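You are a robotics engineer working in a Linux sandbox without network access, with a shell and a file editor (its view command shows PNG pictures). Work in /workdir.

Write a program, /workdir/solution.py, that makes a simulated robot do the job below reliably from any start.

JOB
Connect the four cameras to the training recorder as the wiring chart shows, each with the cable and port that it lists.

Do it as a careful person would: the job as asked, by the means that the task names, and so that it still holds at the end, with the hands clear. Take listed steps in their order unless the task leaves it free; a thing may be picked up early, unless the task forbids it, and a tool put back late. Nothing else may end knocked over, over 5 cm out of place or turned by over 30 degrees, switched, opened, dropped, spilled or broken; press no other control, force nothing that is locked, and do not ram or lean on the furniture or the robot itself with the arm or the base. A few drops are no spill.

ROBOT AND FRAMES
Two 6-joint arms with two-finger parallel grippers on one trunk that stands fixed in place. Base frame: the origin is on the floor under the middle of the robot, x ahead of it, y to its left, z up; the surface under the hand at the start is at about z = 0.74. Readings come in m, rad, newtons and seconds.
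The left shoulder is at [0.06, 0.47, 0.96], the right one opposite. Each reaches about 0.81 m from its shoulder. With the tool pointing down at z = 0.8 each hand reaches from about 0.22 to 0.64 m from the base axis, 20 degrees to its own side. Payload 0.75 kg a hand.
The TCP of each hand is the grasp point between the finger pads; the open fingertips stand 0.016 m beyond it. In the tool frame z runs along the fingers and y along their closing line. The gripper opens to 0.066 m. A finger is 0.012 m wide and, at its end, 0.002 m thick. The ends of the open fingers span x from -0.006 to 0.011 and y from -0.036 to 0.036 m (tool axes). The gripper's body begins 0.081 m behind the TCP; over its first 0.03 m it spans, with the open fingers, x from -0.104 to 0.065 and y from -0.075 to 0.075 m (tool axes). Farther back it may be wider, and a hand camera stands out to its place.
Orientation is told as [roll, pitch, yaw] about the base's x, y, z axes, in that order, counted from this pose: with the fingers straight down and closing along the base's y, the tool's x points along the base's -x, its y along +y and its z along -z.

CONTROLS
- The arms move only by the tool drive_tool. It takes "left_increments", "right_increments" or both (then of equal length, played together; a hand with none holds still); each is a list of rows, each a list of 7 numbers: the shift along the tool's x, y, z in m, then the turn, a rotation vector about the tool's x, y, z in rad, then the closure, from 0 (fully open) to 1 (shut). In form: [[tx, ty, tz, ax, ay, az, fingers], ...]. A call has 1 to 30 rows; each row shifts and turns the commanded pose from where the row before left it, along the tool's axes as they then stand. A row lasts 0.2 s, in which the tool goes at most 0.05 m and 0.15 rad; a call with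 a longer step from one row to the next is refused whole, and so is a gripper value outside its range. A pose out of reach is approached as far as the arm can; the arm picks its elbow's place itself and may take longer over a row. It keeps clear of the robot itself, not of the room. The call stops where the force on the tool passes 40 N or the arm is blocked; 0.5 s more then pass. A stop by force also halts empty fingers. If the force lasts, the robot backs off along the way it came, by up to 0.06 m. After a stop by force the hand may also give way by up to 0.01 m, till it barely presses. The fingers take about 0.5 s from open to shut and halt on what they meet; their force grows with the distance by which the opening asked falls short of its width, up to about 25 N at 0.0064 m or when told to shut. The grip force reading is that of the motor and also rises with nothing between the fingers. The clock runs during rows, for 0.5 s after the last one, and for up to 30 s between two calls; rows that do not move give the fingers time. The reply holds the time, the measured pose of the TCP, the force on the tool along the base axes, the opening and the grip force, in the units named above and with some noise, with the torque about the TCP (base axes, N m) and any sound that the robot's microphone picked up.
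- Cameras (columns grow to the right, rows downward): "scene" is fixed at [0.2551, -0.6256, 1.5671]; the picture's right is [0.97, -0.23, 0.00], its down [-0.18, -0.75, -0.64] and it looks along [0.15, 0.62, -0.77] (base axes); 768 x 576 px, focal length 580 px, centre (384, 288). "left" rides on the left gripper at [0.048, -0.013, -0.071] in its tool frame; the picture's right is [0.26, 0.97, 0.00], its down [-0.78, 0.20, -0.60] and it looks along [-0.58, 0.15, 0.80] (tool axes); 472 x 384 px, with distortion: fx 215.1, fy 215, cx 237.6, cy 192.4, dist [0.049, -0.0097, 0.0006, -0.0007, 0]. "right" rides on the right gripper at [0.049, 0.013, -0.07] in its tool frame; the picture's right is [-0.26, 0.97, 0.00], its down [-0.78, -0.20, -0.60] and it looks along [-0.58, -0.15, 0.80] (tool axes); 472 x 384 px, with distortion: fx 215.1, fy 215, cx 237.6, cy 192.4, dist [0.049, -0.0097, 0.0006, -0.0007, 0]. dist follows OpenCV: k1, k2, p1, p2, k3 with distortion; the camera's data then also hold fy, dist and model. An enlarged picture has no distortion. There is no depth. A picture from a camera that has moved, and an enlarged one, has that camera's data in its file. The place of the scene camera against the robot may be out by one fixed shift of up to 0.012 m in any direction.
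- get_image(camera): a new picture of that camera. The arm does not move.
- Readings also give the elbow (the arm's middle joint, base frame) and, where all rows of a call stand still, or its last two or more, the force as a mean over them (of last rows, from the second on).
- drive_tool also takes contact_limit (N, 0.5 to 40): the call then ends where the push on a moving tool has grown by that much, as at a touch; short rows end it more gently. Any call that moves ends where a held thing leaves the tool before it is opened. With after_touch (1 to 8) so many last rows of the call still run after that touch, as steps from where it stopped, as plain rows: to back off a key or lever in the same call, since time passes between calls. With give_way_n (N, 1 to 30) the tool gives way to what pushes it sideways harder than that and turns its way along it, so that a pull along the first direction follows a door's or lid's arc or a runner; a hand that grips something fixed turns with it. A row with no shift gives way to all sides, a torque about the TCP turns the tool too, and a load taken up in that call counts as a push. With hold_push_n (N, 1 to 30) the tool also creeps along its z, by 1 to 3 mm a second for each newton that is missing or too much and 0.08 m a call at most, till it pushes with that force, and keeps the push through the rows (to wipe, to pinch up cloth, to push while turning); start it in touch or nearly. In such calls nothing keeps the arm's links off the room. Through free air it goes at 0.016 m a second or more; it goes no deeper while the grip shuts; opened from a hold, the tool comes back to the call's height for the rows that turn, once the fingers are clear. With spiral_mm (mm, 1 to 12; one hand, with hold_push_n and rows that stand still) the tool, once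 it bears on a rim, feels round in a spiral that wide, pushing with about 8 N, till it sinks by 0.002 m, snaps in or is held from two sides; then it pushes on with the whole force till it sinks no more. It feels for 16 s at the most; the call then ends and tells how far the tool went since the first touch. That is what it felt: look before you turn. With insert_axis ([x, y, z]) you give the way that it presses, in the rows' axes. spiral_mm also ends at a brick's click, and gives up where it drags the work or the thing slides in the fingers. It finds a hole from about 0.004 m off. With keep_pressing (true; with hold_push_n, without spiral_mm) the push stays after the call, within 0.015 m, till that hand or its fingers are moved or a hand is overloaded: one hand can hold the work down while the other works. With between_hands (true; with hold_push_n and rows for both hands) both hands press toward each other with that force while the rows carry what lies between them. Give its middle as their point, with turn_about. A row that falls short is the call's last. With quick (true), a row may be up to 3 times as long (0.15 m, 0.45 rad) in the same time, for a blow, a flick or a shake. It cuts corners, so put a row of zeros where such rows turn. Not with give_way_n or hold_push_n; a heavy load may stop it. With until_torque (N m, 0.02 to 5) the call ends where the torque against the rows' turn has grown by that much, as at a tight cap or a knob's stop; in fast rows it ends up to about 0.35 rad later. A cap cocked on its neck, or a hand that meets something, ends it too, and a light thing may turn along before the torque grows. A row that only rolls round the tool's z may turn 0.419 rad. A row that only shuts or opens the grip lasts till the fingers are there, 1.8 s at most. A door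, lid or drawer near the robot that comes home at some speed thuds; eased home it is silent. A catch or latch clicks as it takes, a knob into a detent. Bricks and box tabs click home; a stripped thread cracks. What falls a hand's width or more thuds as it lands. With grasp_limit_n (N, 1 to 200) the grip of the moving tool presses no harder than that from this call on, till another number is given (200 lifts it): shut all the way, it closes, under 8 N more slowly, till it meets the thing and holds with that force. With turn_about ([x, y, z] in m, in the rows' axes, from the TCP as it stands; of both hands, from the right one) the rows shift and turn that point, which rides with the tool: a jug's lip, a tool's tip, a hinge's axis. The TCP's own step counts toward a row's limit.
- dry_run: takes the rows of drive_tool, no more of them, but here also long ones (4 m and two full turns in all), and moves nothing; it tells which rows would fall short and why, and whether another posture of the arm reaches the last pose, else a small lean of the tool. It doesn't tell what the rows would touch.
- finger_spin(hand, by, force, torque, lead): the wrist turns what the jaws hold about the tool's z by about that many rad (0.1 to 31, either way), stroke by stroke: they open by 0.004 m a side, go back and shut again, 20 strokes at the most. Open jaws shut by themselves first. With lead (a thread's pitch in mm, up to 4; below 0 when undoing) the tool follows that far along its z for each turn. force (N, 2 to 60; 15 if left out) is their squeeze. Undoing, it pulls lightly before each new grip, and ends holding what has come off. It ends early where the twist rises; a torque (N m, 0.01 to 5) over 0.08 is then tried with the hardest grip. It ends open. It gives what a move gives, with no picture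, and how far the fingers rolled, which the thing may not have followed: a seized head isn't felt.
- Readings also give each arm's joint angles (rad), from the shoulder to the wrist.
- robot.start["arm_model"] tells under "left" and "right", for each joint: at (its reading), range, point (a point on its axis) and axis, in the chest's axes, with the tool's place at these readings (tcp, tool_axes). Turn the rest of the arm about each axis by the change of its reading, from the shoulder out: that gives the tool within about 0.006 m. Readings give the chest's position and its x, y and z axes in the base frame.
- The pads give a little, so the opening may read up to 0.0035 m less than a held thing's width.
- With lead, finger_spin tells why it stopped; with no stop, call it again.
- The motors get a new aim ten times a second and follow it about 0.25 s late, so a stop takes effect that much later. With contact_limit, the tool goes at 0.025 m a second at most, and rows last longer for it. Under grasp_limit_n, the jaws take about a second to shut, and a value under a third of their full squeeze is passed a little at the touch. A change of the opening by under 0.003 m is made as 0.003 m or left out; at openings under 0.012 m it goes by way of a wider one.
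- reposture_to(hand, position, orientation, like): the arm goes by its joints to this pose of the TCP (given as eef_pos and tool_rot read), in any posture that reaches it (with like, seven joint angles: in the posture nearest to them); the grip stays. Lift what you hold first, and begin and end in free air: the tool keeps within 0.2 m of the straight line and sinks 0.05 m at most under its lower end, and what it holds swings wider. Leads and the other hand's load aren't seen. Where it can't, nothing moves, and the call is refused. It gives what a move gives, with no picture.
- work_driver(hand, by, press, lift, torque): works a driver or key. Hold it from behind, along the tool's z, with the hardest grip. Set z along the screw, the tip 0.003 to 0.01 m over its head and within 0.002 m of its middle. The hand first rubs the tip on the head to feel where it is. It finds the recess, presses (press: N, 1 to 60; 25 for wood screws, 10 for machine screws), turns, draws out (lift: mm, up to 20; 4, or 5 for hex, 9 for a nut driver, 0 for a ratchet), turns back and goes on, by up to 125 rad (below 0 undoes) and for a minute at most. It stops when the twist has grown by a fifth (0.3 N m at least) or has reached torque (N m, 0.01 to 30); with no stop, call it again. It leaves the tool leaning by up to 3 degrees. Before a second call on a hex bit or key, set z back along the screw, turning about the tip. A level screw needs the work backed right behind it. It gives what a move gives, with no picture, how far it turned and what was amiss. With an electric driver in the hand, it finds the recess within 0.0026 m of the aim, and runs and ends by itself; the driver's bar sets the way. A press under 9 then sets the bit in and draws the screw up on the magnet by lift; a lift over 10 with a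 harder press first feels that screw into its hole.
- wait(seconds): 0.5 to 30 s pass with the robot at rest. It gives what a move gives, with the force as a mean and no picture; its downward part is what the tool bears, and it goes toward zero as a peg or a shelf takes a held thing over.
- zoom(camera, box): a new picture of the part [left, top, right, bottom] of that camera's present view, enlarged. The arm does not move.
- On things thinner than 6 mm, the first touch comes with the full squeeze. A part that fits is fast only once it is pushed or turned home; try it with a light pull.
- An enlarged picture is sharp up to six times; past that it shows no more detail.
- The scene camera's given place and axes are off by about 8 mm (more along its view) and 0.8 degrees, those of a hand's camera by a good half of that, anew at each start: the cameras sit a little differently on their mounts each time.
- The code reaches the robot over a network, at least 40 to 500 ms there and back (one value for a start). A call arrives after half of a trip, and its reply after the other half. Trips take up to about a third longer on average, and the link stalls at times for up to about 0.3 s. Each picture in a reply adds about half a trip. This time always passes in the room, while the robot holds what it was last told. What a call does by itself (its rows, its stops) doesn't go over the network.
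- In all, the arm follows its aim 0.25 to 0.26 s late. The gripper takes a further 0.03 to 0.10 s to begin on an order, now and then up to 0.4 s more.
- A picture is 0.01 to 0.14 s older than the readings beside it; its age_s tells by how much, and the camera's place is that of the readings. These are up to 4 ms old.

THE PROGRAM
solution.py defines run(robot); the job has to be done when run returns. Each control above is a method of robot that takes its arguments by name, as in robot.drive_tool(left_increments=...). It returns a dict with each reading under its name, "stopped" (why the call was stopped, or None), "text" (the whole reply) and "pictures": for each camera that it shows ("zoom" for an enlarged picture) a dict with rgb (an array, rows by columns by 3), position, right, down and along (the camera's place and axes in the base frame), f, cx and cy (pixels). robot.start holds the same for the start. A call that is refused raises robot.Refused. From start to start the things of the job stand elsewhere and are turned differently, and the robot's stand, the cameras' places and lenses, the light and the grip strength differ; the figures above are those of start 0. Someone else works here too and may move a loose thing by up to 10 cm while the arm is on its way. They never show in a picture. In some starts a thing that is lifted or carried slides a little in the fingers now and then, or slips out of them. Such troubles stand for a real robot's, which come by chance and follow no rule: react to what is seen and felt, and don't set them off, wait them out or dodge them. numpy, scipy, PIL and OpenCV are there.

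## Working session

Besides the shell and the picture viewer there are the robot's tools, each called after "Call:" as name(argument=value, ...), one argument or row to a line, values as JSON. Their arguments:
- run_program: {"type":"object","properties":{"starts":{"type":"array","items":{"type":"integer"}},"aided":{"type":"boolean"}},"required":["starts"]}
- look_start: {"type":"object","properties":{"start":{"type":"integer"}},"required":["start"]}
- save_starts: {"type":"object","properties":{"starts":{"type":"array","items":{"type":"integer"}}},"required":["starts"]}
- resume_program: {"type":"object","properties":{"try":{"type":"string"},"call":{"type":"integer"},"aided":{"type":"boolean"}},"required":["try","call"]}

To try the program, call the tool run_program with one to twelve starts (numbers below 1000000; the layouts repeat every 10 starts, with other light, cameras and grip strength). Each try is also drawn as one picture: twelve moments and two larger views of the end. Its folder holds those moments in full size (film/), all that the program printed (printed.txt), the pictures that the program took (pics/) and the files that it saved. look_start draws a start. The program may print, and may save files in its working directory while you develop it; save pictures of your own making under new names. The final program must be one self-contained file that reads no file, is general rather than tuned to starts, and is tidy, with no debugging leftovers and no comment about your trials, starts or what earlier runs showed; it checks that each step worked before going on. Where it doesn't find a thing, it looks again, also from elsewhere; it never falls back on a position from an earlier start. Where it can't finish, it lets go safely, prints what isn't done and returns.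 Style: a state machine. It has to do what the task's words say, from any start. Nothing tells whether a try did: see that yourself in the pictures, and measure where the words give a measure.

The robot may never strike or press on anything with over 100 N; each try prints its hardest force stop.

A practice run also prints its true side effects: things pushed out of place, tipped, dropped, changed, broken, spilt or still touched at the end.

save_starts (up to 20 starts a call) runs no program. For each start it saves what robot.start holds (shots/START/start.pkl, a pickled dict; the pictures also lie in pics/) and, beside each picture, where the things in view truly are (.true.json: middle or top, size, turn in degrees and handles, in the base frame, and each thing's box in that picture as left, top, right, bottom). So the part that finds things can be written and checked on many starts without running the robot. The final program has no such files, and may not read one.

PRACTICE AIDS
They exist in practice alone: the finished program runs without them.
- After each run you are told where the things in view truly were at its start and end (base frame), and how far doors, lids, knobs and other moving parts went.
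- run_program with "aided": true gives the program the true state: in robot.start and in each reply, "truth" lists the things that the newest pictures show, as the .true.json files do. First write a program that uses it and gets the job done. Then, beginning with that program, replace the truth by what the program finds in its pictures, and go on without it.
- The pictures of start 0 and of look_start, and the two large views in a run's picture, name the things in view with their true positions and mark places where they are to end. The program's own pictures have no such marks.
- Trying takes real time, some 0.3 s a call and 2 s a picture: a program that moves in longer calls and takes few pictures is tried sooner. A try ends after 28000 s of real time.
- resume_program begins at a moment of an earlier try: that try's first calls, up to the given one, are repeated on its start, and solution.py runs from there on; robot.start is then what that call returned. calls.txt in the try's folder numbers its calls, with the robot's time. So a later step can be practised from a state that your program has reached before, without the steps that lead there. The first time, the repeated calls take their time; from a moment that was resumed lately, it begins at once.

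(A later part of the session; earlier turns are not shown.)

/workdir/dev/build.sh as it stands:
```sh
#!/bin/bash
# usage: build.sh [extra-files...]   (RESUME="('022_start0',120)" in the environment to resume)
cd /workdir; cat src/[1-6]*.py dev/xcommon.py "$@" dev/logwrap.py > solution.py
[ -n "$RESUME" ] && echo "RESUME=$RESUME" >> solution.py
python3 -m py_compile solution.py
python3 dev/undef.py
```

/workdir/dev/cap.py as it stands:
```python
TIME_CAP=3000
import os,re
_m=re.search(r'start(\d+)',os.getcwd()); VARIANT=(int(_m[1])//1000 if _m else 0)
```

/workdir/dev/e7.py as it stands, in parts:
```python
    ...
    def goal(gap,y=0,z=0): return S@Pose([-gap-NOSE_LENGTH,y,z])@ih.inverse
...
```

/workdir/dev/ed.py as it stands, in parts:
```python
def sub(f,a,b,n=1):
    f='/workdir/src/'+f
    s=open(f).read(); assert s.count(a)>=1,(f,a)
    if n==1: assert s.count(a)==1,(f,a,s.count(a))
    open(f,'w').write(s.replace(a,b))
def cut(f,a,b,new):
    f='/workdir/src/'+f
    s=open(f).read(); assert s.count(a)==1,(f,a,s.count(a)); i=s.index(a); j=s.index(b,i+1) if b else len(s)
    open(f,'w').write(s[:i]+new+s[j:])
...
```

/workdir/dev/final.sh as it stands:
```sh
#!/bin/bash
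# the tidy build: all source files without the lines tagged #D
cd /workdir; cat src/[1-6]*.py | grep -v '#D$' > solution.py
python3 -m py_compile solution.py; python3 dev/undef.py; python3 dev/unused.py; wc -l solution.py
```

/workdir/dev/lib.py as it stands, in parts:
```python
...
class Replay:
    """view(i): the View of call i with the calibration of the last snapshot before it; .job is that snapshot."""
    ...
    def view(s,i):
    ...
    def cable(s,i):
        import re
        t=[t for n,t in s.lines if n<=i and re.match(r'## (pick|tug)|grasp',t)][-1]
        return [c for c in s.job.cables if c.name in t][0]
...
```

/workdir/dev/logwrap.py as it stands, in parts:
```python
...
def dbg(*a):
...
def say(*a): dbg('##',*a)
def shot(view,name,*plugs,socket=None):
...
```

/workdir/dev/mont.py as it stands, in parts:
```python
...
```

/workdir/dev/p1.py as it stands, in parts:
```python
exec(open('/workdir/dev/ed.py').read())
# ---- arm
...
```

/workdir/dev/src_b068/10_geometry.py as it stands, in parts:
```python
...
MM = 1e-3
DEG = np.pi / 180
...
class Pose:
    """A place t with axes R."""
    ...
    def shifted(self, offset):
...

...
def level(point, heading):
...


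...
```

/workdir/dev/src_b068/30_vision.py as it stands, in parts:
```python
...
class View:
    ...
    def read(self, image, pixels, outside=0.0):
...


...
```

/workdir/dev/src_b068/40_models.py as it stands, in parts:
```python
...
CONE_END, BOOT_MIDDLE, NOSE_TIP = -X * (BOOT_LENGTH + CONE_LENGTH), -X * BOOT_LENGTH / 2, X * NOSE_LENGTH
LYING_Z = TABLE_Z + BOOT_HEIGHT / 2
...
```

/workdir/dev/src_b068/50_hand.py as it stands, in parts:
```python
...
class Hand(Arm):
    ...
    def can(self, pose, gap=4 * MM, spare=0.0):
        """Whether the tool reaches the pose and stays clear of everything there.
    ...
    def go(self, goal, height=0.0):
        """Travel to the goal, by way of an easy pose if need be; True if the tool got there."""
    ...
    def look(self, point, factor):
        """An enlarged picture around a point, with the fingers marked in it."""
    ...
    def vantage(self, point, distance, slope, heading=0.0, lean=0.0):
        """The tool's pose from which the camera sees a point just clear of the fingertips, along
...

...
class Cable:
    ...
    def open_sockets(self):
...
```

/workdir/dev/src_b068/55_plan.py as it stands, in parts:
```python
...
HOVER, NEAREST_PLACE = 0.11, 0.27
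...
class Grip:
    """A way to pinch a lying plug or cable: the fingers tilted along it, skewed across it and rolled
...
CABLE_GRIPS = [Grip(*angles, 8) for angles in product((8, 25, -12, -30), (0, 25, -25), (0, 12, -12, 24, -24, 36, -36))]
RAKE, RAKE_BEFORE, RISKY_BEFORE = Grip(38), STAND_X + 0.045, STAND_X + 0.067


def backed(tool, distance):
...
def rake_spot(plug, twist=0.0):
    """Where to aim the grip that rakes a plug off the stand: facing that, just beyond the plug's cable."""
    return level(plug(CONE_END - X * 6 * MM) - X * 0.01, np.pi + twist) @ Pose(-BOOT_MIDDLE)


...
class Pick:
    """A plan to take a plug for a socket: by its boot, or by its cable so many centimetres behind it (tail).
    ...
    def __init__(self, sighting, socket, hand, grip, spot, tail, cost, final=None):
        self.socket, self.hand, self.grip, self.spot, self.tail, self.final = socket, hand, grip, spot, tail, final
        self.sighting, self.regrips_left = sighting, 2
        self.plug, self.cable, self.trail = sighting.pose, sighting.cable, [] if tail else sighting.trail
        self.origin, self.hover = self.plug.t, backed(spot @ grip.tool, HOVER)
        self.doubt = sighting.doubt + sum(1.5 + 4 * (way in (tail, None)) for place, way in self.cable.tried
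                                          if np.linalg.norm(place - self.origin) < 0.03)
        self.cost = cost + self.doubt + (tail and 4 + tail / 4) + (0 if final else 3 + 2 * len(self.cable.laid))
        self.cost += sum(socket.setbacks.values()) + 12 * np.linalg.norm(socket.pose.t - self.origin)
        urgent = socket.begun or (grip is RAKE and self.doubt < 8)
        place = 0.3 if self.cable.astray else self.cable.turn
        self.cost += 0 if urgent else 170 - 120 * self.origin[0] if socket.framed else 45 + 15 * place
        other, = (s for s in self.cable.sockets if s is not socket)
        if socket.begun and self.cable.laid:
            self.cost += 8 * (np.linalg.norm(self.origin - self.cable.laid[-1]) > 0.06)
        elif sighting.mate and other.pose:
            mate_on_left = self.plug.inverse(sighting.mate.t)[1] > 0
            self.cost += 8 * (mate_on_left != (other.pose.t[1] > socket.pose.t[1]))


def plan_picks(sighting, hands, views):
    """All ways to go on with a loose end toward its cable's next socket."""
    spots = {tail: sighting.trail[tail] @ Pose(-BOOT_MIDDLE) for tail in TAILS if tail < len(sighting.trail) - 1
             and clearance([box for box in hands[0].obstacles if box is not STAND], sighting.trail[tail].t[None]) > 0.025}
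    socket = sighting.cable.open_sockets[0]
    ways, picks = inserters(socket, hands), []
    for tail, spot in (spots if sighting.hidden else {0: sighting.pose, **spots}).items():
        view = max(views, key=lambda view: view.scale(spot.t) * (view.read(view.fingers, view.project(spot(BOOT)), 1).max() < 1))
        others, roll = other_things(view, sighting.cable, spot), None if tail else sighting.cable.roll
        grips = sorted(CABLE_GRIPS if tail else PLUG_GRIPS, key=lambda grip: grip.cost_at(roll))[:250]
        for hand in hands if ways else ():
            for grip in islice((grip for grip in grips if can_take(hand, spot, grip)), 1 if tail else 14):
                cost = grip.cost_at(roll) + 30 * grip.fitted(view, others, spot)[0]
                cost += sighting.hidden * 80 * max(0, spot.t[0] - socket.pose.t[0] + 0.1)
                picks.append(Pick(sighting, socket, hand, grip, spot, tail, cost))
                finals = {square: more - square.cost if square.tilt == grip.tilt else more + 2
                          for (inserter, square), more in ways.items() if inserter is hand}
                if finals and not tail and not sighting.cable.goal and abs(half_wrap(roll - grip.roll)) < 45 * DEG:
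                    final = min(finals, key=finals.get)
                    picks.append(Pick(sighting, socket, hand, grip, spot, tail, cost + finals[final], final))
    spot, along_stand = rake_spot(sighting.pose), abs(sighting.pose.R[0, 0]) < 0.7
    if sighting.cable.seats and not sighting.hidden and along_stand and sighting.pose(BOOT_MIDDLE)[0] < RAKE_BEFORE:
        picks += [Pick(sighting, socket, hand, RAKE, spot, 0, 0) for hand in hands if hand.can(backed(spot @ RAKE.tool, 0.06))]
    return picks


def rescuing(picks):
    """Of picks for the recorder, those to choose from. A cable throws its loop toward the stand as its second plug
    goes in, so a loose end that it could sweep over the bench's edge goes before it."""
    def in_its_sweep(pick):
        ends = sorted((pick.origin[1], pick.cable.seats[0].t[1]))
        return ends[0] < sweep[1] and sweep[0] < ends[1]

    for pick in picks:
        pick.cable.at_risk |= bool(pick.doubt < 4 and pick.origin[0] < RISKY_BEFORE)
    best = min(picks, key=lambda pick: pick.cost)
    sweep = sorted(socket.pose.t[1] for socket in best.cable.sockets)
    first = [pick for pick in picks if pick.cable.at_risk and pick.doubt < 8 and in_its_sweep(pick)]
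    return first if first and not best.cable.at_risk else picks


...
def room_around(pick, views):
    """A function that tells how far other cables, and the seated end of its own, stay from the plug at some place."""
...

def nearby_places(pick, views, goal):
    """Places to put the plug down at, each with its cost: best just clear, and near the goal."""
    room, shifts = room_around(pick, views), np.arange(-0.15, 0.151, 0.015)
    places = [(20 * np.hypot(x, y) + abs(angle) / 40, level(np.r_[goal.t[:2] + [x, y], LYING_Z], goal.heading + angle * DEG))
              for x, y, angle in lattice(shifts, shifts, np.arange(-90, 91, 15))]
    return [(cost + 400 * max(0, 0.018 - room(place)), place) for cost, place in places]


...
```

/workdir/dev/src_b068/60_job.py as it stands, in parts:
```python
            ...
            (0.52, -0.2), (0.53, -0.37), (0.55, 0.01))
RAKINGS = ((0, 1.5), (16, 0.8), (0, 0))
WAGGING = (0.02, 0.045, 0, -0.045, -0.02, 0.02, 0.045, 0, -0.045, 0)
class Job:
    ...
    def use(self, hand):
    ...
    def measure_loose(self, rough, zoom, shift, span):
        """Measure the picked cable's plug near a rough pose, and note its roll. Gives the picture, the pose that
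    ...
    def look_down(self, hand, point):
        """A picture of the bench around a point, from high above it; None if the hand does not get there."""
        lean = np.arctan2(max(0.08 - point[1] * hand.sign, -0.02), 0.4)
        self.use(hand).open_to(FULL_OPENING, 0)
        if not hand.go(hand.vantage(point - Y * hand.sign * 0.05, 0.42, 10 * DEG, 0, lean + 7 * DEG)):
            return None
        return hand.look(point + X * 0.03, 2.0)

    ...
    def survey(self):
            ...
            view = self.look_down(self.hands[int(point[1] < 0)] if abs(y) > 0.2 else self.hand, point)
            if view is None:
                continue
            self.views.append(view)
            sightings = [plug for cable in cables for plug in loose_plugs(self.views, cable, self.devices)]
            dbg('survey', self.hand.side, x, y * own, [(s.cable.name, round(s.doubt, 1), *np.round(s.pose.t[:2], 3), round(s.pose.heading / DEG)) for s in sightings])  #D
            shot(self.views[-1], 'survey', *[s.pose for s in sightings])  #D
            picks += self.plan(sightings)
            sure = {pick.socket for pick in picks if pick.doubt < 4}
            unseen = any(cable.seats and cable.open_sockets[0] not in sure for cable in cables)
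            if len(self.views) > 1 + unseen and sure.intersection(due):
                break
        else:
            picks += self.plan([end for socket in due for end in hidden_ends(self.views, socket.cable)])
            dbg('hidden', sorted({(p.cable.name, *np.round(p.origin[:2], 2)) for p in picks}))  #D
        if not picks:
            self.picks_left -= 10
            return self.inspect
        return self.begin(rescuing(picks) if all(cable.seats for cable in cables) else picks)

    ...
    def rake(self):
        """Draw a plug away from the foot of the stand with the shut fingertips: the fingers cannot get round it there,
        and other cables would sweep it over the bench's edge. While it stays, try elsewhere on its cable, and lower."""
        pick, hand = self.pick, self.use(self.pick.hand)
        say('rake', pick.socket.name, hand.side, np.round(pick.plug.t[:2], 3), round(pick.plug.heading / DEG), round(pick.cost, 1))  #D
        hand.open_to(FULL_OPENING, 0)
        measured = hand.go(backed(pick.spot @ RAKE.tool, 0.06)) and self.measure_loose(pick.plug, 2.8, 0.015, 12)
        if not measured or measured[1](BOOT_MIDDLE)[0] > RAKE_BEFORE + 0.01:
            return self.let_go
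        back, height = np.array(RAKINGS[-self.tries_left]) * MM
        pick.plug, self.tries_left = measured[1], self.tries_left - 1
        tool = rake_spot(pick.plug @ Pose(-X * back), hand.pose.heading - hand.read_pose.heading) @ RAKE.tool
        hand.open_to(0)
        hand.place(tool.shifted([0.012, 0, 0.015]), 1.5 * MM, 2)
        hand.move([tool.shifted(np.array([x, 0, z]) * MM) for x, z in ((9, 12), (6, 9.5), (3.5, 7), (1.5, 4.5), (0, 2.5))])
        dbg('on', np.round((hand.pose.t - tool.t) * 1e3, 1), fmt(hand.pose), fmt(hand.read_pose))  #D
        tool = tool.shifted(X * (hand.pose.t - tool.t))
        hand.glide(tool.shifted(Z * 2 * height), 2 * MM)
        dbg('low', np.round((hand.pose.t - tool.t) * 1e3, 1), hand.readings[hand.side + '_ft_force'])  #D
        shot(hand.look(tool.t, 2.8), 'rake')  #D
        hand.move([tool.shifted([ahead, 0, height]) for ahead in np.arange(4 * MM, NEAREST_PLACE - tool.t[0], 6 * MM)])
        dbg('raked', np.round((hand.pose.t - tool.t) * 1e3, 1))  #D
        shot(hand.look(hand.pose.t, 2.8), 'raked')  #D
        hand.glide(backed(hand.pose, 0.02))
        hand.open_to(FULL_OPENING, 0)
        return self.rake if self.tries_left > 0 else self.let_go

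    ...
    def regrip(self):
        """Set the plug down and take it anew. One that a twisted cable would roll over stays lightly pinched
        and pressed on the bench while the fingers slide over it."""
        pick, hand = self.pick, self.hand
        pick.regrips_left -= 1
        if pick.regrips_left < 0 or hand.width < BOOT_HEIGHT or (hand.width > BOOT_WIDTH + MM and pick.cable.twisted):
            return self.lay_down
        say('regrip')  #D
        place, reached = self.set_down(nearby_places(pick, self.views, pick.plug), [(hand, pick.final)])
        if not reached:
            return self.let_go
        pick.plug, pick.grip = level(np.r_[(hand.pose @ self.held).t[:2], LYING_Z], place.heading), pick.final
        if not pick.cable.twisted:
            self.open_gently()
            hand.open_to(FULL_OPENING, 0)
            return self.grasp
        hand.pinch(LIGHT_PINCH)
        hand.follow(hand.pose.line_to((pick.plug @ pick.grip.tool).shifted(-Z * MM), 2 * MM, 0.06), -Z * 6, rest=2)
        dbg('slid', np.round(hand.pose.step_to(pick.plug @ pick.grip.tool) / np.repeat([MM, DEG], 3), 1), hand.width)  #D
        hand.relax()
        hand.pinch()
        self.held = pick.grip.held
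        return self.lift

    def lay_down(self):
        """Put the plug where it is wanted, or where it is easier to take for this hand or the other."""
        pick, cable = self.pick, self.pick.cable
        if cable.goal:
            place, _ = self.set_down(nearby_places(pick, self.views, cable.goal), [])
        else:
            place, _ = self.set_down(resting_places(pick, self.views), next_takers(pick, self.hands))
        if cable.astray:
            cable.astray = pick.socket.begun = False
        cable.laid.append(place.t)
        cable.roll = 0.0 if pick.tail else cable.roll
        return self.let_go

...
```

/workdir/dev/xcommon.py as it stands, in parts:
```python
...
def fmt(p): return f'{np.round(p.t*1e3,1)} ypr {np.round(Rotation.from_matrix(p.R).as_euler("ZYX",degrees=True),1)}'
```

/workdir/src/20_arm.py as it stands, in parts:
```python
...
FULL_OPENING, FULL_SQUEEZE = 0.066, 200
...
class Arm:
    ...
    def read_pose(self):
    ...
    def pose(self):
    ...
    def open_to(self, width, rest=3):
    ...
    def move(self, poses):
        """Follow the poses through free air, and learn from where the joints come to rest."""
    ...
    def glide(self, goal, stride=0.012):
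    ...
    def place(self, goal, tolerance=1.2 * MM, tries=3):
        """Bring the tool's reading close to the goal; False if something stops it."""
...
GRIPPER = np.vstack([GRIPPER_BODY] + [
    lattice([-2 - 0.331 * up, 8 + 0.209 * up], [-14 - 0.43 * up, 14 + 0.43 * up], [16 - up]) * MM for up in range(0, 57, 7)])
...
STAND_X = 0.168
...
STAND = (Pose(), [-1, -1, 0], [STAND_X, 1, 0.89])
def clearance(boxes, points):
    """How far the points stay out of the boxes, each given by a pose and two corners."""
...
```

Call:
run_program(
  starts=[371,373,339],
)

```text
start 371: the program ran to its end; ended at 155 s after 94 calls; force stops 0; side effects: none; picture: runs/071_start371/film.png
truly, at the start (base frame, m): red network cable middle [0.252, 0.33, 0.743]; red plug middle [0.213, 0.151, 0.745], turned 175.0 degrees; red plug middle [0.26, 0.146, 0.745], turned 175.0 degrees; green network cable middle [0.324, -0.177, 0.744]; green plug middle [0.292, 0.003, 0.745], turned 5.0 degrees; green plug middle [0.34, 0.008, 0.745], turned 2.0 degrees; orange network cable middle [0.307, 0.268, 0.743]; orange plug middle [0.305, 0.084, 0.745], turned -146.0 degrees; orange plug middle [0.345, 0.11, 0.745], turned -146.0 degrees; purple network cable middle [0.266, -0.307, 0.744]; purple plug middle [0.208, -0.122, 0.745], turned 12.0 degrees; purple plug middle [0.242, -0.141, 0.745], turned 23.0 degrees
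truly, at the end (base frame, m): red network cable middle [0.251, 0.33, 0.743]; red plug middle [0.213, 0.15, 0.745], turned 176.0 degrees; red plug middle [0.26, 0.146, 0.745], turned 175.0 degrees; green network cable middle [0.323, -0.177, 0.744]; green plug middle [0.293, 0.003, 0.745], turned 4.0 degrees; green plug middle [0.34, 0.008, 0.745], turned 2.0 degrees; orange network cable middle [0.307, 0.268, 0.743]; orange plug middle [0.305, 0.084, 0.745], turned -146.0 degrees; orange plug middle [0.345, 0.11, 0.745], turned -146.0 degrees; purple network cable middle [0.266, -0.308, 0.744]; purple plug middle [0.206, -0.124, 0.745], turned 12.0 degrees; purple plug middle [0.25, -0.138, 0.746], turned 19.0 degrees; teal t-shirt middle [0.321, -0.736, 0.786], its own corners (two of the hem, then the upper outer ends) [[0.364, -0.638, 0.742], [0.346, -0.67, 0.741], [0.281, -0.639, 0.771], [0.296, -0.64, 0.744]], the middle of its top edge [0.3, -0.795, 0.819], 12% lying open
purple before 2 [ 208.2 -113.4  732.1] ypr [104.4   0.    0. ]
 on [1.6 0.5 4.5]
 dragged [16.3 -1.3 -4.8]
purple before 4 [ 205.  -113.2  733.1] ypr [105.2   0.    0. ]
 on [-1.2  0.2  3.5]
 dragged [17.4 -1.5 -7.6]
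purple before 6 [ 204.8 -113.7  733.1] ypr [105.4   0.    0. ]
 on [-0.2 -0.1  3.7]
 dragged [18.  -3.  -8.4]
purple after [ 203.8 -114.7  733.2] ypr [105.4   0.    0. ]
red before 2 [212.1 133.9 739.5] ypr [-94.   0.   0.]
 on [ 0.8 -0.5  0.9]
 dragged [20.2  1.  -4.2]
red before 4 [211.9 135.1 739.9] ypr [-93.7   0.    0. ]
 on [-1.   0.7  0.4]
 dragged [18.7  0.9 -5.3]
red before 6 [214.1 134.  740.2] ypr [-93.   0.   0.]
 on [ 0.8 -1.3  0.4]
 dragged [17.   4.  -7.2]
red after [213.  135.  740.1] ypr [-93.2   0.    0. ]

start 373: the program ran to its end; ended at 164 s after 88 calls; force stops 0; side effects: none; picture: runs/071_start373/film.png
truly, at the start (base frame, m): red network cable middle [0.259, 0.229, 0.744]; red plug middle [0.221, 0.047, 0.745], turned 176.0 degrees; red plug middle [0.269, 0.046, 0.745], turned 177.0 degrees; green network cable middle [0.324, -0.207, 0.744]; green plug middle [0.359, -0.03, 0.745], turned -15.0 degrees; green plug middle [0.395, -0.035, 0.745], turned -19.0 degrees; orange network cable middle [0.335, 0.279, 0.744]; orange plug middle [0.394, 0.105, 0.745], turned -156.0 degrees; orange plug middle [0.437, 0.125, 0.745], turned -153.0 degrees; purple network cable middle [0.236, -0.256, 0.744]; purple plug middle [0.196, -0.071, 0.745], turned 8.0 degrees; purple plug middle [0.241, -0.078, 0.745], turned 7.0 degrees
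truly, at the end (base frame, m): red network cable middle [0.261, 0.228, 0.744]; red plug middle [0.236, 0.046, 0.745], turned 180.0 degrees; red plug middle [0.269, 0.046, 0.745], turned 176.0 degrees; green network cable middle [0.324, -0.207, 0.744]; green plug middle [0.359, -0.03, 0.745], turned -15.0 degrees; green plug middle [0.395, -0.035, 0.745], turned -19.0 degrees; orange network cable middle [0.335, 0.279, 0.744]; orange plug middle [0.394, 0.105, 0.745], turned -156.0 degrees; orange plug middle [0.437, 0.125, 0.745], turned -153.0 degrees; purple network cable middle [0.238, -0.256, 0.744]; purple plug middle [0.212, -0.071, 0.745], turned 4.0 degrees; purple plug middle [0.241, -0.078, 0.745], turned 7.0 degrees; teal t-shirt middle [0.321, -0.736, 0.786], its own corners (two of the hem, then the upper outer ends) [[0.364, -0.638, 0.742], [0.345, -0.67, 0.741], [0.281, -0.64, 0.771], [0.296, -0.64, 0.744]], the middle of its top edge [0.3, -0.795, 0.819], 12% lying open
purple before 2 [196.9 -63.  748.1] ypr [97.9  0.   0. ]
 on [-0.5  1.3  1. ]
 dragged [21.5  1.8 -1.3]
purple before 4 [197.7 -63.1 748.5] ypr [97.8  0.   0. ]
 on [-0.8 -0.2  0.4]
 dragged [18.9 -1.9 -4.8]
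purple before 6 [198.3 -63.1 748.5] ypr [96.7  0.   0. ]
 on [-1.1  1.7  1.5]
 dragged [12.4  1.3 -1.6]
purple after [212.8 -63.  747.6] ypr [94.5  0.   0. ]
red before 2 [221.8  36.6 753.6] ypr [-92.1   0.    0. ]
 on [ 0.  -0.7  3.2]
 dragged [20.5  0.7 -2.1]
red before 4 [221.7  36.  755. ] ypr [-92.4   0.    0. ]
 on [1.  0.6 1. ]
 dragged [18.2  0.6 -1.6]
red before 6 [236.7  34.9 754.4] ypr [-89.3   0.    0. ]
 on [ 0.8 -1.1  1.2]
 dragged [19.7  3.4 -7.8]
red after [236.4  34.8 754.9] ypr [-88.8   0.    0. ]

start 339: the program ran to its end; ended at 154 s after 87 calls; force stops 0; side effects: none; picture: runs/071_start339/film.png
truly, at the start (base frame, m): red network cable middle [0.222, 0.334, 0.744]; red plug middle [0.227, 0.155, 0.745], turned 173.0 degrees; green network cable middle [0.388, -0.323, 0.743]; green plug middle [0.375, -0.149, 0.745], turned 12.0 degrees; green plug middle [0.422, -0.139, 0.745], turned 12.0 degrees; orange network cable middle [0.32, 0.281, 0.744]; orange plug middle [0.38, 0.107, 0.745], turned -156.0 degrees; orange plug middle [0.422, 0.128, 0.745], turned -152.0 degrees; purple network cable middle [0.282, -0.201, 0.743]; purple plug middle [0.291, -0.017, 0.745], turned -10.0 degrees; purple plug middle [0.338, -0.026, 0.745], turned -10.0 degrees
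truly, at the end (base frame, m): red network cable middle [0.226, 0.333, 0.744]; red plug middle [0.205, 0.148, 0.745], turned 179.0 degrees; red plug middle [0.227, 0.155, 0.745], turned 173.0 degrees; green network cable middle [0.388, -0.323, 0.743]; green plug middle [0.375, -0.149, 0.745], turned 12.0 degrees; green plug middle [0.422, -0.139, 0.745], turned 12.0 degrees; orange network cable middle [0.32, 0.281, 0.744]; orange plug middle [0.38, 0.107, 0.745], turned -156.0 degrees; orange plug middle [0.422, 0.128, 0.745], turned -152.0 degrees; purple network cable middle [0.285, -0.208, 0.743]; purple plug middle [0.321, -0.02, 0.745], turned -16.0 degrees; purple plug middle [0.338, -0.043, 0.745], turned -8.0 degrees
purple before 2 [294.7 -16.8 747.5] ypr [81.1  0.   0. ]
 on [-0.5  0.5  0.5]
 dragged [12.8  4.5 -0. ]
purple before 4 [309.3 -11.8 746.9] ypr [80.1  0.   0. ]
 on [-0.1  1.2  1.1]
 dragged [10.1  1.9  0.1]
purple before 6 [343.3 -24.9 747. ] ypr [81.1  0.   0. ]
 on [0.3 1.6 1.4]
 dragged [0.3 1.6 0. ]
purple after [342.5 -42.  748.6] ypr [83.5  0.   0. ]
red before 2 [183.  148.2 738.9] ypr [-95.8   0.    0. ]
 on [-0.2 -0.3  2. ]
 dragged [19.4  1.7 -4.6]
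red before 4 [181.3 147.7 739.2] ypr [-96.2   0.    0. ]
 on [-1.5  1.1  1.4]
 dragged [ 7.9 -1.9 -0.4]
red before 6 [191.7 143.5 739.1] ypr [-95.3   0.    0. ]
 on [ 0.6 -1.4  1.4]
 dragged [10.8 -1.3 -0.3]
red after [202.3 143.8 739. ] ypr [-94.3   0.    0. ]
```

```bash
cd /workdir; cat dev/pics.sh; python3 - <<'E'
import glob,cv2,numpy as np
ims=[]
for r in ('071_start371','071_start373','071_start339'):
    fs=sorted(glob.glob(f'runs/{r}/v/*_on*.jpg'))
    row=[cv2.resize(cv2.imread(f),(330,268)) for f in fs]
    ims.append(np.hstack((row+[row[0]*0]*6)[:6]))
cv2.imwrite('/tmp/m.png',np.vstack(ims))
E
```

```text
#!/bin/bash
# usage: pics.sh RUN lo hi [regex] [cols] [scale] [max]
cd /workdir; d=$(ls -d runs/$1* | head -1)
python3 dev/mont.py /tmp/m.png ${5:-4} ${6:-0.45} 0 $(ls $d/v/* | awk -F'/' -v a=$2 -v b=$3 '{split($4,x,"_"); if (x[1]+0>=a && x[1]+0<=b) print}' | grep -E "${4:-.}" | head -${7:-12})
```

View /tmp/m.png

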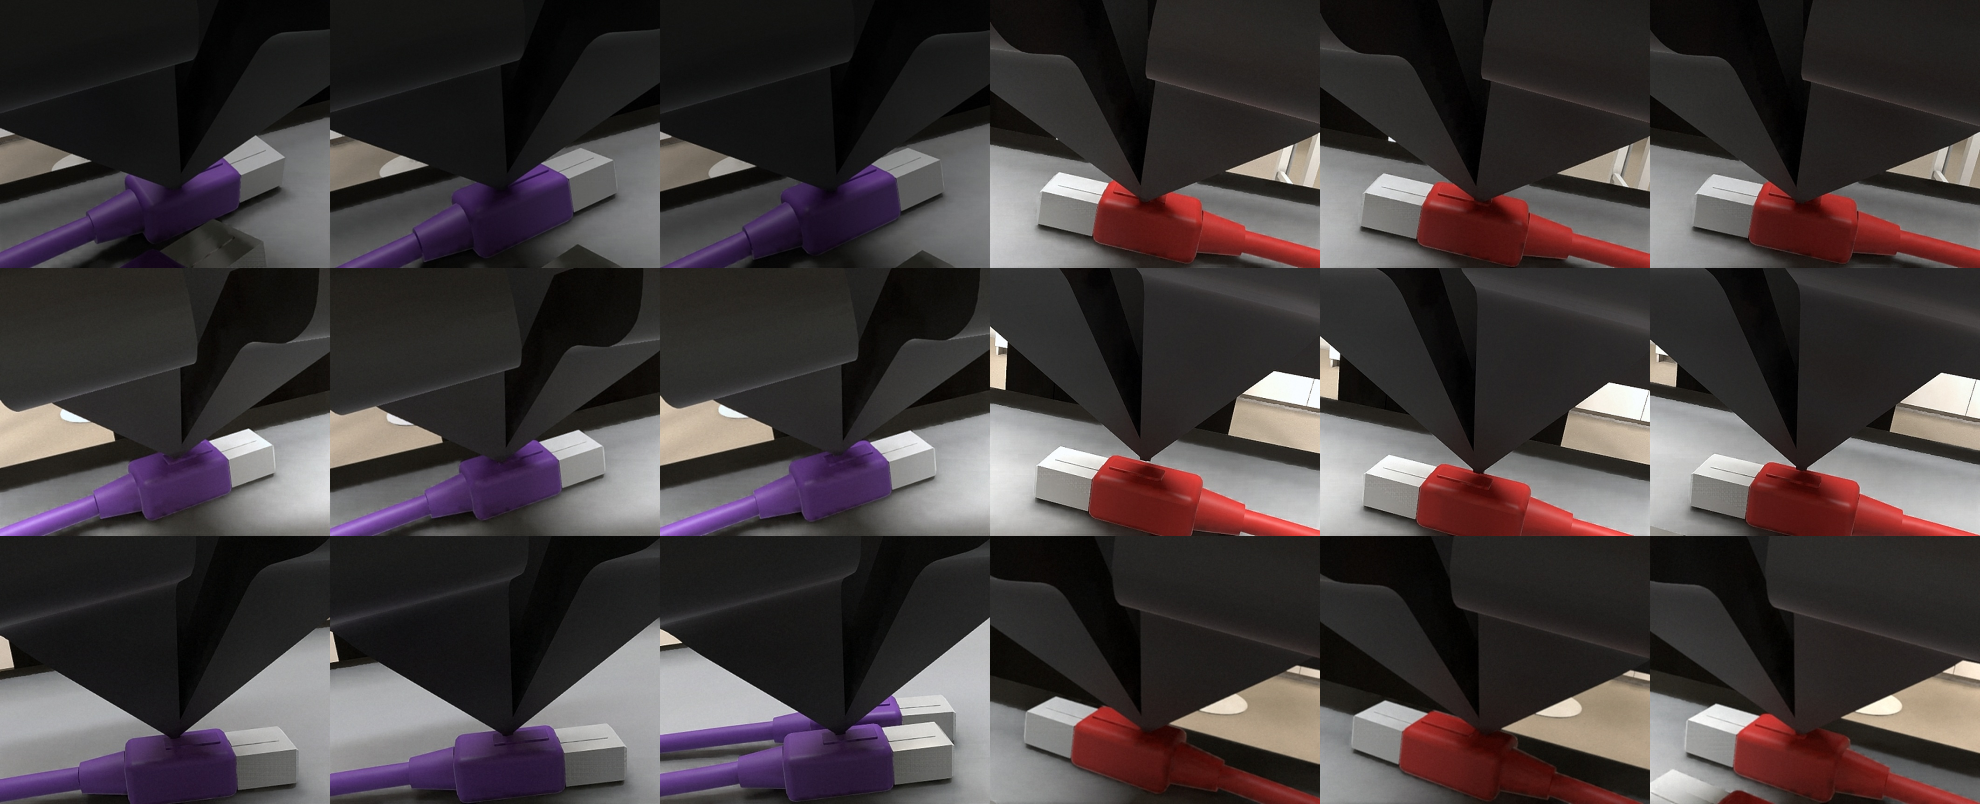

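```bash
cd /workdir; python3 - <<'E'
exec(open('/workdir/dev/ed.py').read())
# plan
sub(P,"RAKE, RAKE_BEFORE, RISKY_BEFORE = Grip(38), STAND_X + 0.045, STAND_X + 0.067\n","RAKE = Grip(38)\nRAKE_LIMIT, RAKE_BEFORE, RISKY_BEFORE = STAND_X + 0.016, STAND_X + 0.045, STAND_X + 0.067\n")
sub(P,"plug(CONE_END - X * 6 * MM) - X * 0.01, np.pi","plug(CONE_END - X * 6 * MM) - X * 0.015, np.pi")
sub(P,"(grip is RAKE and self.doubt < 8)","(grip is RAKE and self.doubt < 8 and self.plug(BOOT_MIDDLE)[0] < RAKE_BEFORE)")
sub(P,"""    if sighting.cable.seats and not sighting.hidden and along_stand and sighting.pose(BOOT_MIDDLE)[0] < RAKE_BEFORE:
""","""    way_clear = not sighting.mate or sighting.mate.t[0] > NEAREST_PLACE + 0.025
    if way_clear and along_stand and not sighting.hidden and sighting.pose(BOOT_MIDDLE)[0] < RISKY_BEFORE:
""")
sub(P,"if pick.cable.at_risk and pick.doubt < 8 and in_its_sweep(pick)]","if pick.cable.at_risk and pick.doubt < 8 and not pick.tail and in_its_sweep(pick)]")
sub(P,'''def nearby_places(pick, views, goal):
    """Places to put the plug down at, each with its cost: best just clear, and near the goal."""
    room, shifts = room_around(pick, views), np.arange(-0.15, 0.151, 0.015)
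    places = [(20 * np.hypot(x, y) + abs(angle) / 40, level(''','''def nearby_places(pick, views, goal, keenness):
    """Places to put the plug down at, each with its cost: best just clear, and near the goal (keenness, per metre)."""
    room, shifts = room_around(pick, views), np.arange(-0.15, 0.151, 0.015)
    places = [(keenness * np.hypot(x, y) + abs(angle) / 40, level(''')
# job
sub(J,"nearby_places(pick, self.views, pick.plug)","nearby_places(pick, self.views, pick.plug, 20)")
sub(J,"nearby_places(pick, self.views, cable.goal)","nearby_places(pick, self.views, cable.goal, 100)")
sub(J,"RAKINGS = ((0, 1.5), (16, 0.8), (0, 0))","RAKINGS = ((0, 1.5), (16, 0.5), (-28, 6))")
sub(J,"""        lean = np.arctan2(max(0.08 - point[1] * hand.sign, -0.02), 0.4)
""","""        lean = np.arctan2(max(0.08 - point[1] * hand.sign, -0.02), 0.4)
        slope = min(10 * DEG, np.arctan2(point[0] - STAND_X - 0.05, 0.42))
""")
sub(J,"0.42, 10 * DEG, 0, lean + 7 * DEG)","0.42, slope, 0, lean + 7 * DEG)")
sub(J,"""            sure = {pick.socket for pick in picks if pick.doubt < 4}
            unseen = any(cable.seats and cable.open_sockets[0] not in sure for cable in cables)
            if len(self.views) > 1 + unseen and sure.intersection(due):
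""","""            if len(self.views) > 2 and any(pick.doubt < 4 and pick.socket in due for pick in picks):
""")
cut(J,'''        """Draw a plug away from the foot of the stand with the shut''','''        shot(hand.look(hand.pose.t, 2.8), 'raked')''','''        """Draw a plug away from the foot of the stand with the shut fingertips: the fingers cannot get round it there,
        and other cables would sweep it over the bench's edge. While it stays, try elsewhere on its cable; at last,
        or where there is no room behind the cable, on its boot."""
        pick, hand = self.pick, self.use(self.pick.hand)
        say('rake', pick.socket.name, hand.side, np.round(pick.plug.t[:2], 3), round(pick.plug.heading / DEG), round(pick.cost, 1))  #D
        hand.open_to(FULL_OPENING, 0)
        measured = hand.go(backed(pick.spot @ RAKE.tool, 0.06)) and self.measure_loose(pick.plug, 2.8, 0.015, 12)
        if not measured or measured[1](BOOT_MIDDLE)[0] > RISKY_BEFORE + 5 * MM:
            return self.let_go
        pick.plug = measured[1]
        back, height = np.array(RAKINGS[-self.tries_left if pick.plug(CONE_END)[0] > RAKE_LIMIT + 4 * MM else -1]) * MM
        self.tries_left -= 1
        tool = rake_spot(pick.plug @ Pose(-X * back), hand.pose.heading - hand.read_pose.heading) @ RAKE.tool
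        tool = tool.shifted([max(0, RAKE_LIMIT - (tool.t + hand.read_pose.t - hand.pose.t)[0]), 0, height])
        hand.open_to(0)
        hand.place(tool.shifted([0.012, 0, 0.0135]), 1.5 * MM, 2)
        hand.move([tool.shifted(np.array([x, 0, z]) * MM) for x, z in ((9, 11), (6, 8.5), (3.5, 6), (1.5, 3.5), (0, 1.5))])
        dbg('on', np.round((hand.pose.t - tool.t) * 1e3, 1), fmt(hand.pose), fmt(hand.read_pose))  #D
        tool = tool.shifted(X * (hand.pose.t - tool.t))
        hand.glide(tool.shifted(Z * MM), 2 * MM)
        dbg('low', np.round((hand.pose.t - tool.t) * 1e3, 1), hand.readings[hand.side + '_ft_force'])  #D
        shot(hand.look(tool.t, 2.8), 'rake')  #D
        hand.move([tool.shifted(X * ahead) for ahead in np.arange(4 * MM, NEAREST_PLACE - tool.t[0], 6 * MM)])
        dbg('raked', np.round((hand.pose.t - tool.t) * 1e3, 1))  #D
''')
E
sed -n '/    def rake/,/    def grasp/p' src/60_job.py | tail -12; cat dev/ed.py; cat dev/logwrap.py | sed -n '28,70p'
```

```text
        tool = tool.shifted(X * (hand.pose.t - tool.t))
        hand.glide(tool.shifted(Z * MM), 2 * MM)
        dbg('low', np.round((hand.pose.t - tool.t) * 1e3, 1), hand.readings[hand.side + '_ft_force'])  #D
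        shot(hand.look(tool.t, 2.8), 'rake')  #D
        hand.move([tool.shifted(X * ahead) for ahead in np.arange(4 * MM, NEAREST_PLACE - tool.t[0], 6 * MM)])
        dbg('raked', np.round((hand.pose.t - tool.t) * 1e3, 1))  #D
        shot(hand.look(hand.pose.t, 2.8), 'raked')  #D
        hand.glide(backed(hand.pose, 0.02))
        hand.open_to(FULL_OPENING, 0)
        return self.rake if self.tries_left > 0 else self.let_go

    def grasp(self):
def sub(f,a,b,n=1):
    f='/workdir/src/'+f
    s=open(f).read(); assert s.count(a)>=1,(f,a)
    if n==1: assert s.count(a)==1,(f,a,s.count(a))
    open(f,'w').write(s.replace(a,b))
def cut(f,a,b,new):
    f='/workdir/src/'+f
    s=open(f).read(); assert s.count(a)==1,(f,a,s.count(a)); i=s.index(a); j=s.index(b,i+1) if b else len(s)
    open(f,'w').write(s[:i]+new+s[j:])
A,V,M,H,P,J='20_arm.py','30_vision.py','40_models.py','50_hand.py','55_plan.py','60_job.py'
def shot(view,name,*plugs,socket=None):
    _os.makedirs('v',exist_ok=True); overlay(view,f'v/{_n():04d}_{name}',plugs,socket)
def checkpoint(job,state):
    dbg('--',state.__name__,'t',round(job.hand.readings['time_s']),'cpu',round(_tm.process_time()))
    if state.__name__ in('survey','inspect'):
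        keep=job.views,job.pick; job.views,job.pick=[],None
        for h in job.hands: h.robot=None
        rd=job.hand.readings; rd.pop('pictures',None)
        _LOG.snaps[_n()]=(state.__name__,_flat(job))
        for h in job.hands: h.robot=_LOG
        job.views,job.pick=keep
class _P(_pk.Pickler):
    def persistent_id(s,o): return o.__name__ if isinstance(o,type) and o.__name__ in globals() and globals()[o.__name__] is o and o.__module__==Job.__module__ else None
    def reducer_override(s,o):
        if type(o).__module__==Job.__module__ and not isinstance(o,type): return (object.__new__,(type(o),),o.__dict__)
        return NotImplemented
class _U(_pk.Unpickler):
    def persistent_load(s,n): return globals()[n]
def _flat(o):
    b=_io.BytesIO(); _P(b).dump(o); return b.getvalue()
_run=run
def run(robot):
    global _LOG
    _LOG=r=_Log(robot)
    try:
        if 'RESUME' in globals():
            for RES in RESUME:
                start,log,snaps=_pk.load(open(_gl.glob(f'/workdir/runs/{RES[0]}*')[0]+'/log.pkl','rb'))
                if abs(_U(_io.BytesIO(snaps[RES[1]][1])).load().hand.readings['time_s']-robot.start['time_s'])<1.5: break
            else: raise SystemExit('no snapshot')
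            r.start=start; r.base=RES[1]; name,flat=snaps[RES[1]]
            job=Job(r); old=_U(_io.BytesIO(flat)).load(); job.__dict__.update(old.__dict__)
            for h in job.hands:
                h.robot=r
                if isinstance(h.offset,np.ndarray): h.offset=Pose(h.offset)
            state=getattr(job,name)
            if 'resumed' in globals(): state=resumed(job) or None
            while state:
                checkpoint(job,state); state=state()
        else: _run(r)
    finally: _pk.dump((r.start,r.log,r.snaps),open('log.pkl','wb'))
```

```bash
cd /workdir; python3 - <<'E'
exec(open('/workdir/dev/ed.py').read())
sub(P,"Pick(sighting, socket, hand, RAKE, spot, 0, 0)","Pick(sighting, socket, hand, RAKE, spot, 0, 2)")
E
cat > /tmp/t1.py <<'E'
exec(open('/workdir/dev/lib.py').read())
import re
for run in sys.argv[1:]:
    R=Replay(run); sv=[]
    for n,t in R.lines:
        if t.startswith('-- unhook'): sv=[]
        if t.startswith('survey'): sv.append(n)
        m=re.match(r'goal (\w+) \[\s*(\S+)\s+(\S+)\s+\S+\s*\] ypr \[\s*(\S+)',t)
        if m:
            views=[R.view(i) for i in sv]; cable=[c for c in R.job.cables if c.name==m[1]][0]
            goal=level([float(m[2])/1e3,float(m[3])/1e3,LYING_Z],float(m[4])*DEG)
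            pick=type('P',(),dict(cable=cable))(); out=[]
            for k in (20,100):
                c,p=min(((c,p) for c,p in nearby_places(pick,views,goal,k)),key=lambda a:a[0])
                out.append((np.round((p.t-goal.t)[:2]*1e3),round((p.heading-goal.heading)/DEG),round(room_around(pick,views)(p)*1e3,1)))
            print(run,m[1],out)
    job=R.job
    for hand in job.hands:
        res=[]
        for x,y in ((-0.1,0),(-0.1,0.25*hand.sign),(0,0.11),(0,-0.11)):
            point=job.bench_middle+[x,y,0]
            lean = np.arctan2(max(0.08 - point[1] * hand.sign, -0.02), 0.4)
            slope = min(10 * DEG, np.arctan2(point[0] - STAND_X - 0.05, 0.42))
            p=hand.vantage(point - Y * hand.sign * 0.05, 0.42, slope, 0, lean + 7 * DEG)
            res.append((round(point[0],3),round(slope/DEG),hand.can(p,0.004,0.004),round(clearance([STAND],p(GRIPPER)),3)))
        print('  ',hand.side,res)
E
python3 /tmp/t1.py 068_start371 068_start383 068_start353 067_start314 066_start304 068_start349 2>&1 | sed 's/np.float64//g; s/array//g; s/np.True_/T/g'
```

```text
068_start371 green [(([-0., -0.]), 0, (90.2)), (([-0., -0.]), 0, (90.2))]
068_start371 purple [(([-15.,  -0.]), 0, (20.7)), (([-15.,  -0.]), 0, (20.7))]
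068_start371 green [(([-0., -0.]), 0, (48.6)), (([-0., -0.]), 0, (48.6))]
   left [((0.191), -4, T, (0.147)), ((0.191), -4, T, (0.169)), ((0.291), 10, T, (0.172)), ((0.291), 10, T, (0.109))]
   right [((0.191), -4, T, (0.148)), ((0.191), -4, T, (0.17)), ((0.291), 10, T, (0.11)), ((0.291), 10, T, (0.172))]
068_start383 red [(([-0., -0.]), 0, (21.9)), (([-0., -0.]), 0, (21.9))]
068_start383 orange [(([-0., -0.]), 0, (35.7)), (([-0., -0.]), 0, (35.7))]
068_start383 purple [(([ 30., -15.]), 0, (18.6)), (([ 30., -15.]), 0, (18.6))]
   left [((0.202), -2, T, (0.148)), ((0.202), -2, T, (0.17)), ((0.302), 10, T, (0.171)), ((0.302), 10, T, (0.11))]
   right [((0.202), -2, T, (0.149)), ((0.202), -2, T, (0.171)), ((0.302), 10, T, (0.11)), ((0.302), 10, T, (0.173))]
068_start353 red [(([-0., -0.]), 0, (23.0)), (([-0., -0.]), 0, (23.0))]
068_start353 orange [(([-0., -0.]), 0, (38.0)), (([-0., -0.]), 0, (38.0))]
068_start353 purple [(([ 30., -15.]), 0, (19.5)), (([ 30., -15.]), 0, (19.5))]
   left [((0.202), -2, T, (0.148)), ((0.202), -2, T, (0.17)), ((0.302), 10, T, (0.171)), ((0.302), 10, T, (0.109))]
   right [((0.202), -2, T, (0.149)), ((0.202), -2, T, (0.171)), ((0.302), 10, T, (0.111)), ((0.302), 10, T, (0.172))]
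067_start314 green [(([-0., -0.]), 0, (37.4)), (([-0., -0.]), 0, (37.4))]
067_start314 purple [(([-0., -0.]), 0, (18.0)), (([-0., -0.]), 0, (18.0))]
   left [((0.202), -2, T, (0.148)), ((0.202), -2, T, (0.17)), ((0.302), 10, T, (0.171)), ((0.302), 10, T, (0.109))]
   right [((0.202), -2, T, (0.149)), ((0.202), -2, T, (0.171)), ((0.302), 10, T, (0.11)), ((0.302), 10, T, (0.172))]
066_start304 green [(([-0., -0.]), 0, (38.2)), (([-0., -0.]), 0, (38.2))]
066_start304 purple [(([-0., -0.]), 0, (17.9)), (([-0., -0.]), 0, (17.9))]
   left [((0.202), -2, T, (0.148)), ((0.202), -2, T, (0.17)), ((0.302), 10, T, (0.172)), ((0.302), 10, T, (0.109))]
   right [((0.202), -2, T, (0.149)), ((0.202), -2, T, (0.171)), ((0.302), 10, T, (0.11)), ((0.302), 10, T, (0.172))]
068_start349 red [(([-0., -0.]), 0, (18.4)), (([-0., -0.]), 0, (18.4))]
068_start349 orange [(([-0., -0.]), 0, (61.9)), (([-0., -0.]), 0, (61.9))]
   left [((0.204), -2, T, (0.148)), ((0.204), -2, T, (0.17)), ((0.304), 10, T, (0.172)), ((0.304), 10, T, (0.109))]
   right [((0.204), -2, T, (0.149)), ((0.204), -2, T, (0.171)), ((0.304), 10, T, (0.11)), ((0.304), 10, T, (0.172))]
```

```bash
cd /workdir; python3 - <<'E'
exec(open('/workdir/dev/ed.py').read())
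sub(P,"room_around(pick, views), np.arange(-0.15, 0.151, 0.015)","room_around(pick, views), 0.015 * np.sinh(np.linspace(-3, 3, 21))")
sub(J,"cable.goal, 100)","cable.goal, 200)")
E
sed -i 's/for k in (20,100)/for k in (20,200)/; s/^    job=R.job/    continue/' /tmp/t1.py; python3 /tmp/t1.py 068_start371 068_start361 068_start383 068_start353 068_start333 068_start363 067_start314 068_start349 2>&1 | sed 's/np.float64//g; s/array//g; s/np.True_/T/g'
```

```text
068_start371 green [(([0., 0.]), 0, (90.2)), (([0., 0.]), 0, (90.2))]
068_start371 purple [(([-15.,   0.]), 0, (21.1)), (([-10.,  -5.]), 0, (16.1))]
068_start371 green [(([0., 0.]), 0, (48.6)), (([0., 0.]), 0, (48.6))]
068_start361 green [(([0., 0.]), 0, (89.4)), (([0., 0.]), 0, (89.4))]
068_start361 purple [(([-15.,   0.]), 0, (19.3)), (([-15.,   0.]), 0, (19.3))]
068_start361 green [(([0., 0.]), 0, (51.4)), (([0., 0.]), 0, (51.4))]
068_start383 red [(([0., 0.]), 0, (21.9)), (([0., 0.]), 0, (21.9))]
068_start383 orange [(([0., 0.]), 0, (35.7)), (([0., 0.]), 0, (35.7))]
068_start383 purple [(([ 32., -10.]), 0, (18.6)), (([-5.,  0.]), 0, (12.8))]
068_start353 red [(([0., 0.]), 0, (23.0)), (([0., 0.]), 0, (23.0))]
068_start353 orange [(([0., 0.]), 0, (38.0)), (([0., 0.]), 0, (38.0))]
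068_start353 purple [(([ 32., -10.]), 0, (19.2)), (([-5.,  0.]), 0, (13.1))]
068_start333 red [(([0., 0.]), 0, (23.9)), (([0., 0.]), 0, (23.9))]
068_start333 orange [(([0., 0.]), 0, (36.3)), (([0., 0.]), 0, (36.3))]
068_start333 purple [(([ 32., -15.]), 0, (19.7)), (([0., 0.]), 0, (10.0))]
068_start363 red [(([0., 0.]), 0, (25.4)), (([0., 0.]), 0, (25.4))]
068_start363 orange [(([0., 0.]), 0, (35.6)), (([0., 0.]), 0, (35.6))]
068_start363 purple [(([32., -5.]), 0, (18.0)), (([-5.,  0.]), 0, (12.5))]
067_start314 green [(([0., 0.]), 0, (37.4)), (([0., 0.]), 0, (37.4))]
067_start314 purple [(([0., 0.]), 0, (18.0)), (([0., 0.]), 0, (18.0))]
068_start349 red [(([0., 0.]), 0, (18.4)), (([0., 0.]), 0, (18.4))]
068_start349 orange [(([0., 0.]), 0, (61.9)), (([0., 0.]), 0, (61.9))]
```

```bash
cd /workdir; dev/final.sh && dev/build.sh dev/cap.py
```

```text
2227 solution.py
```

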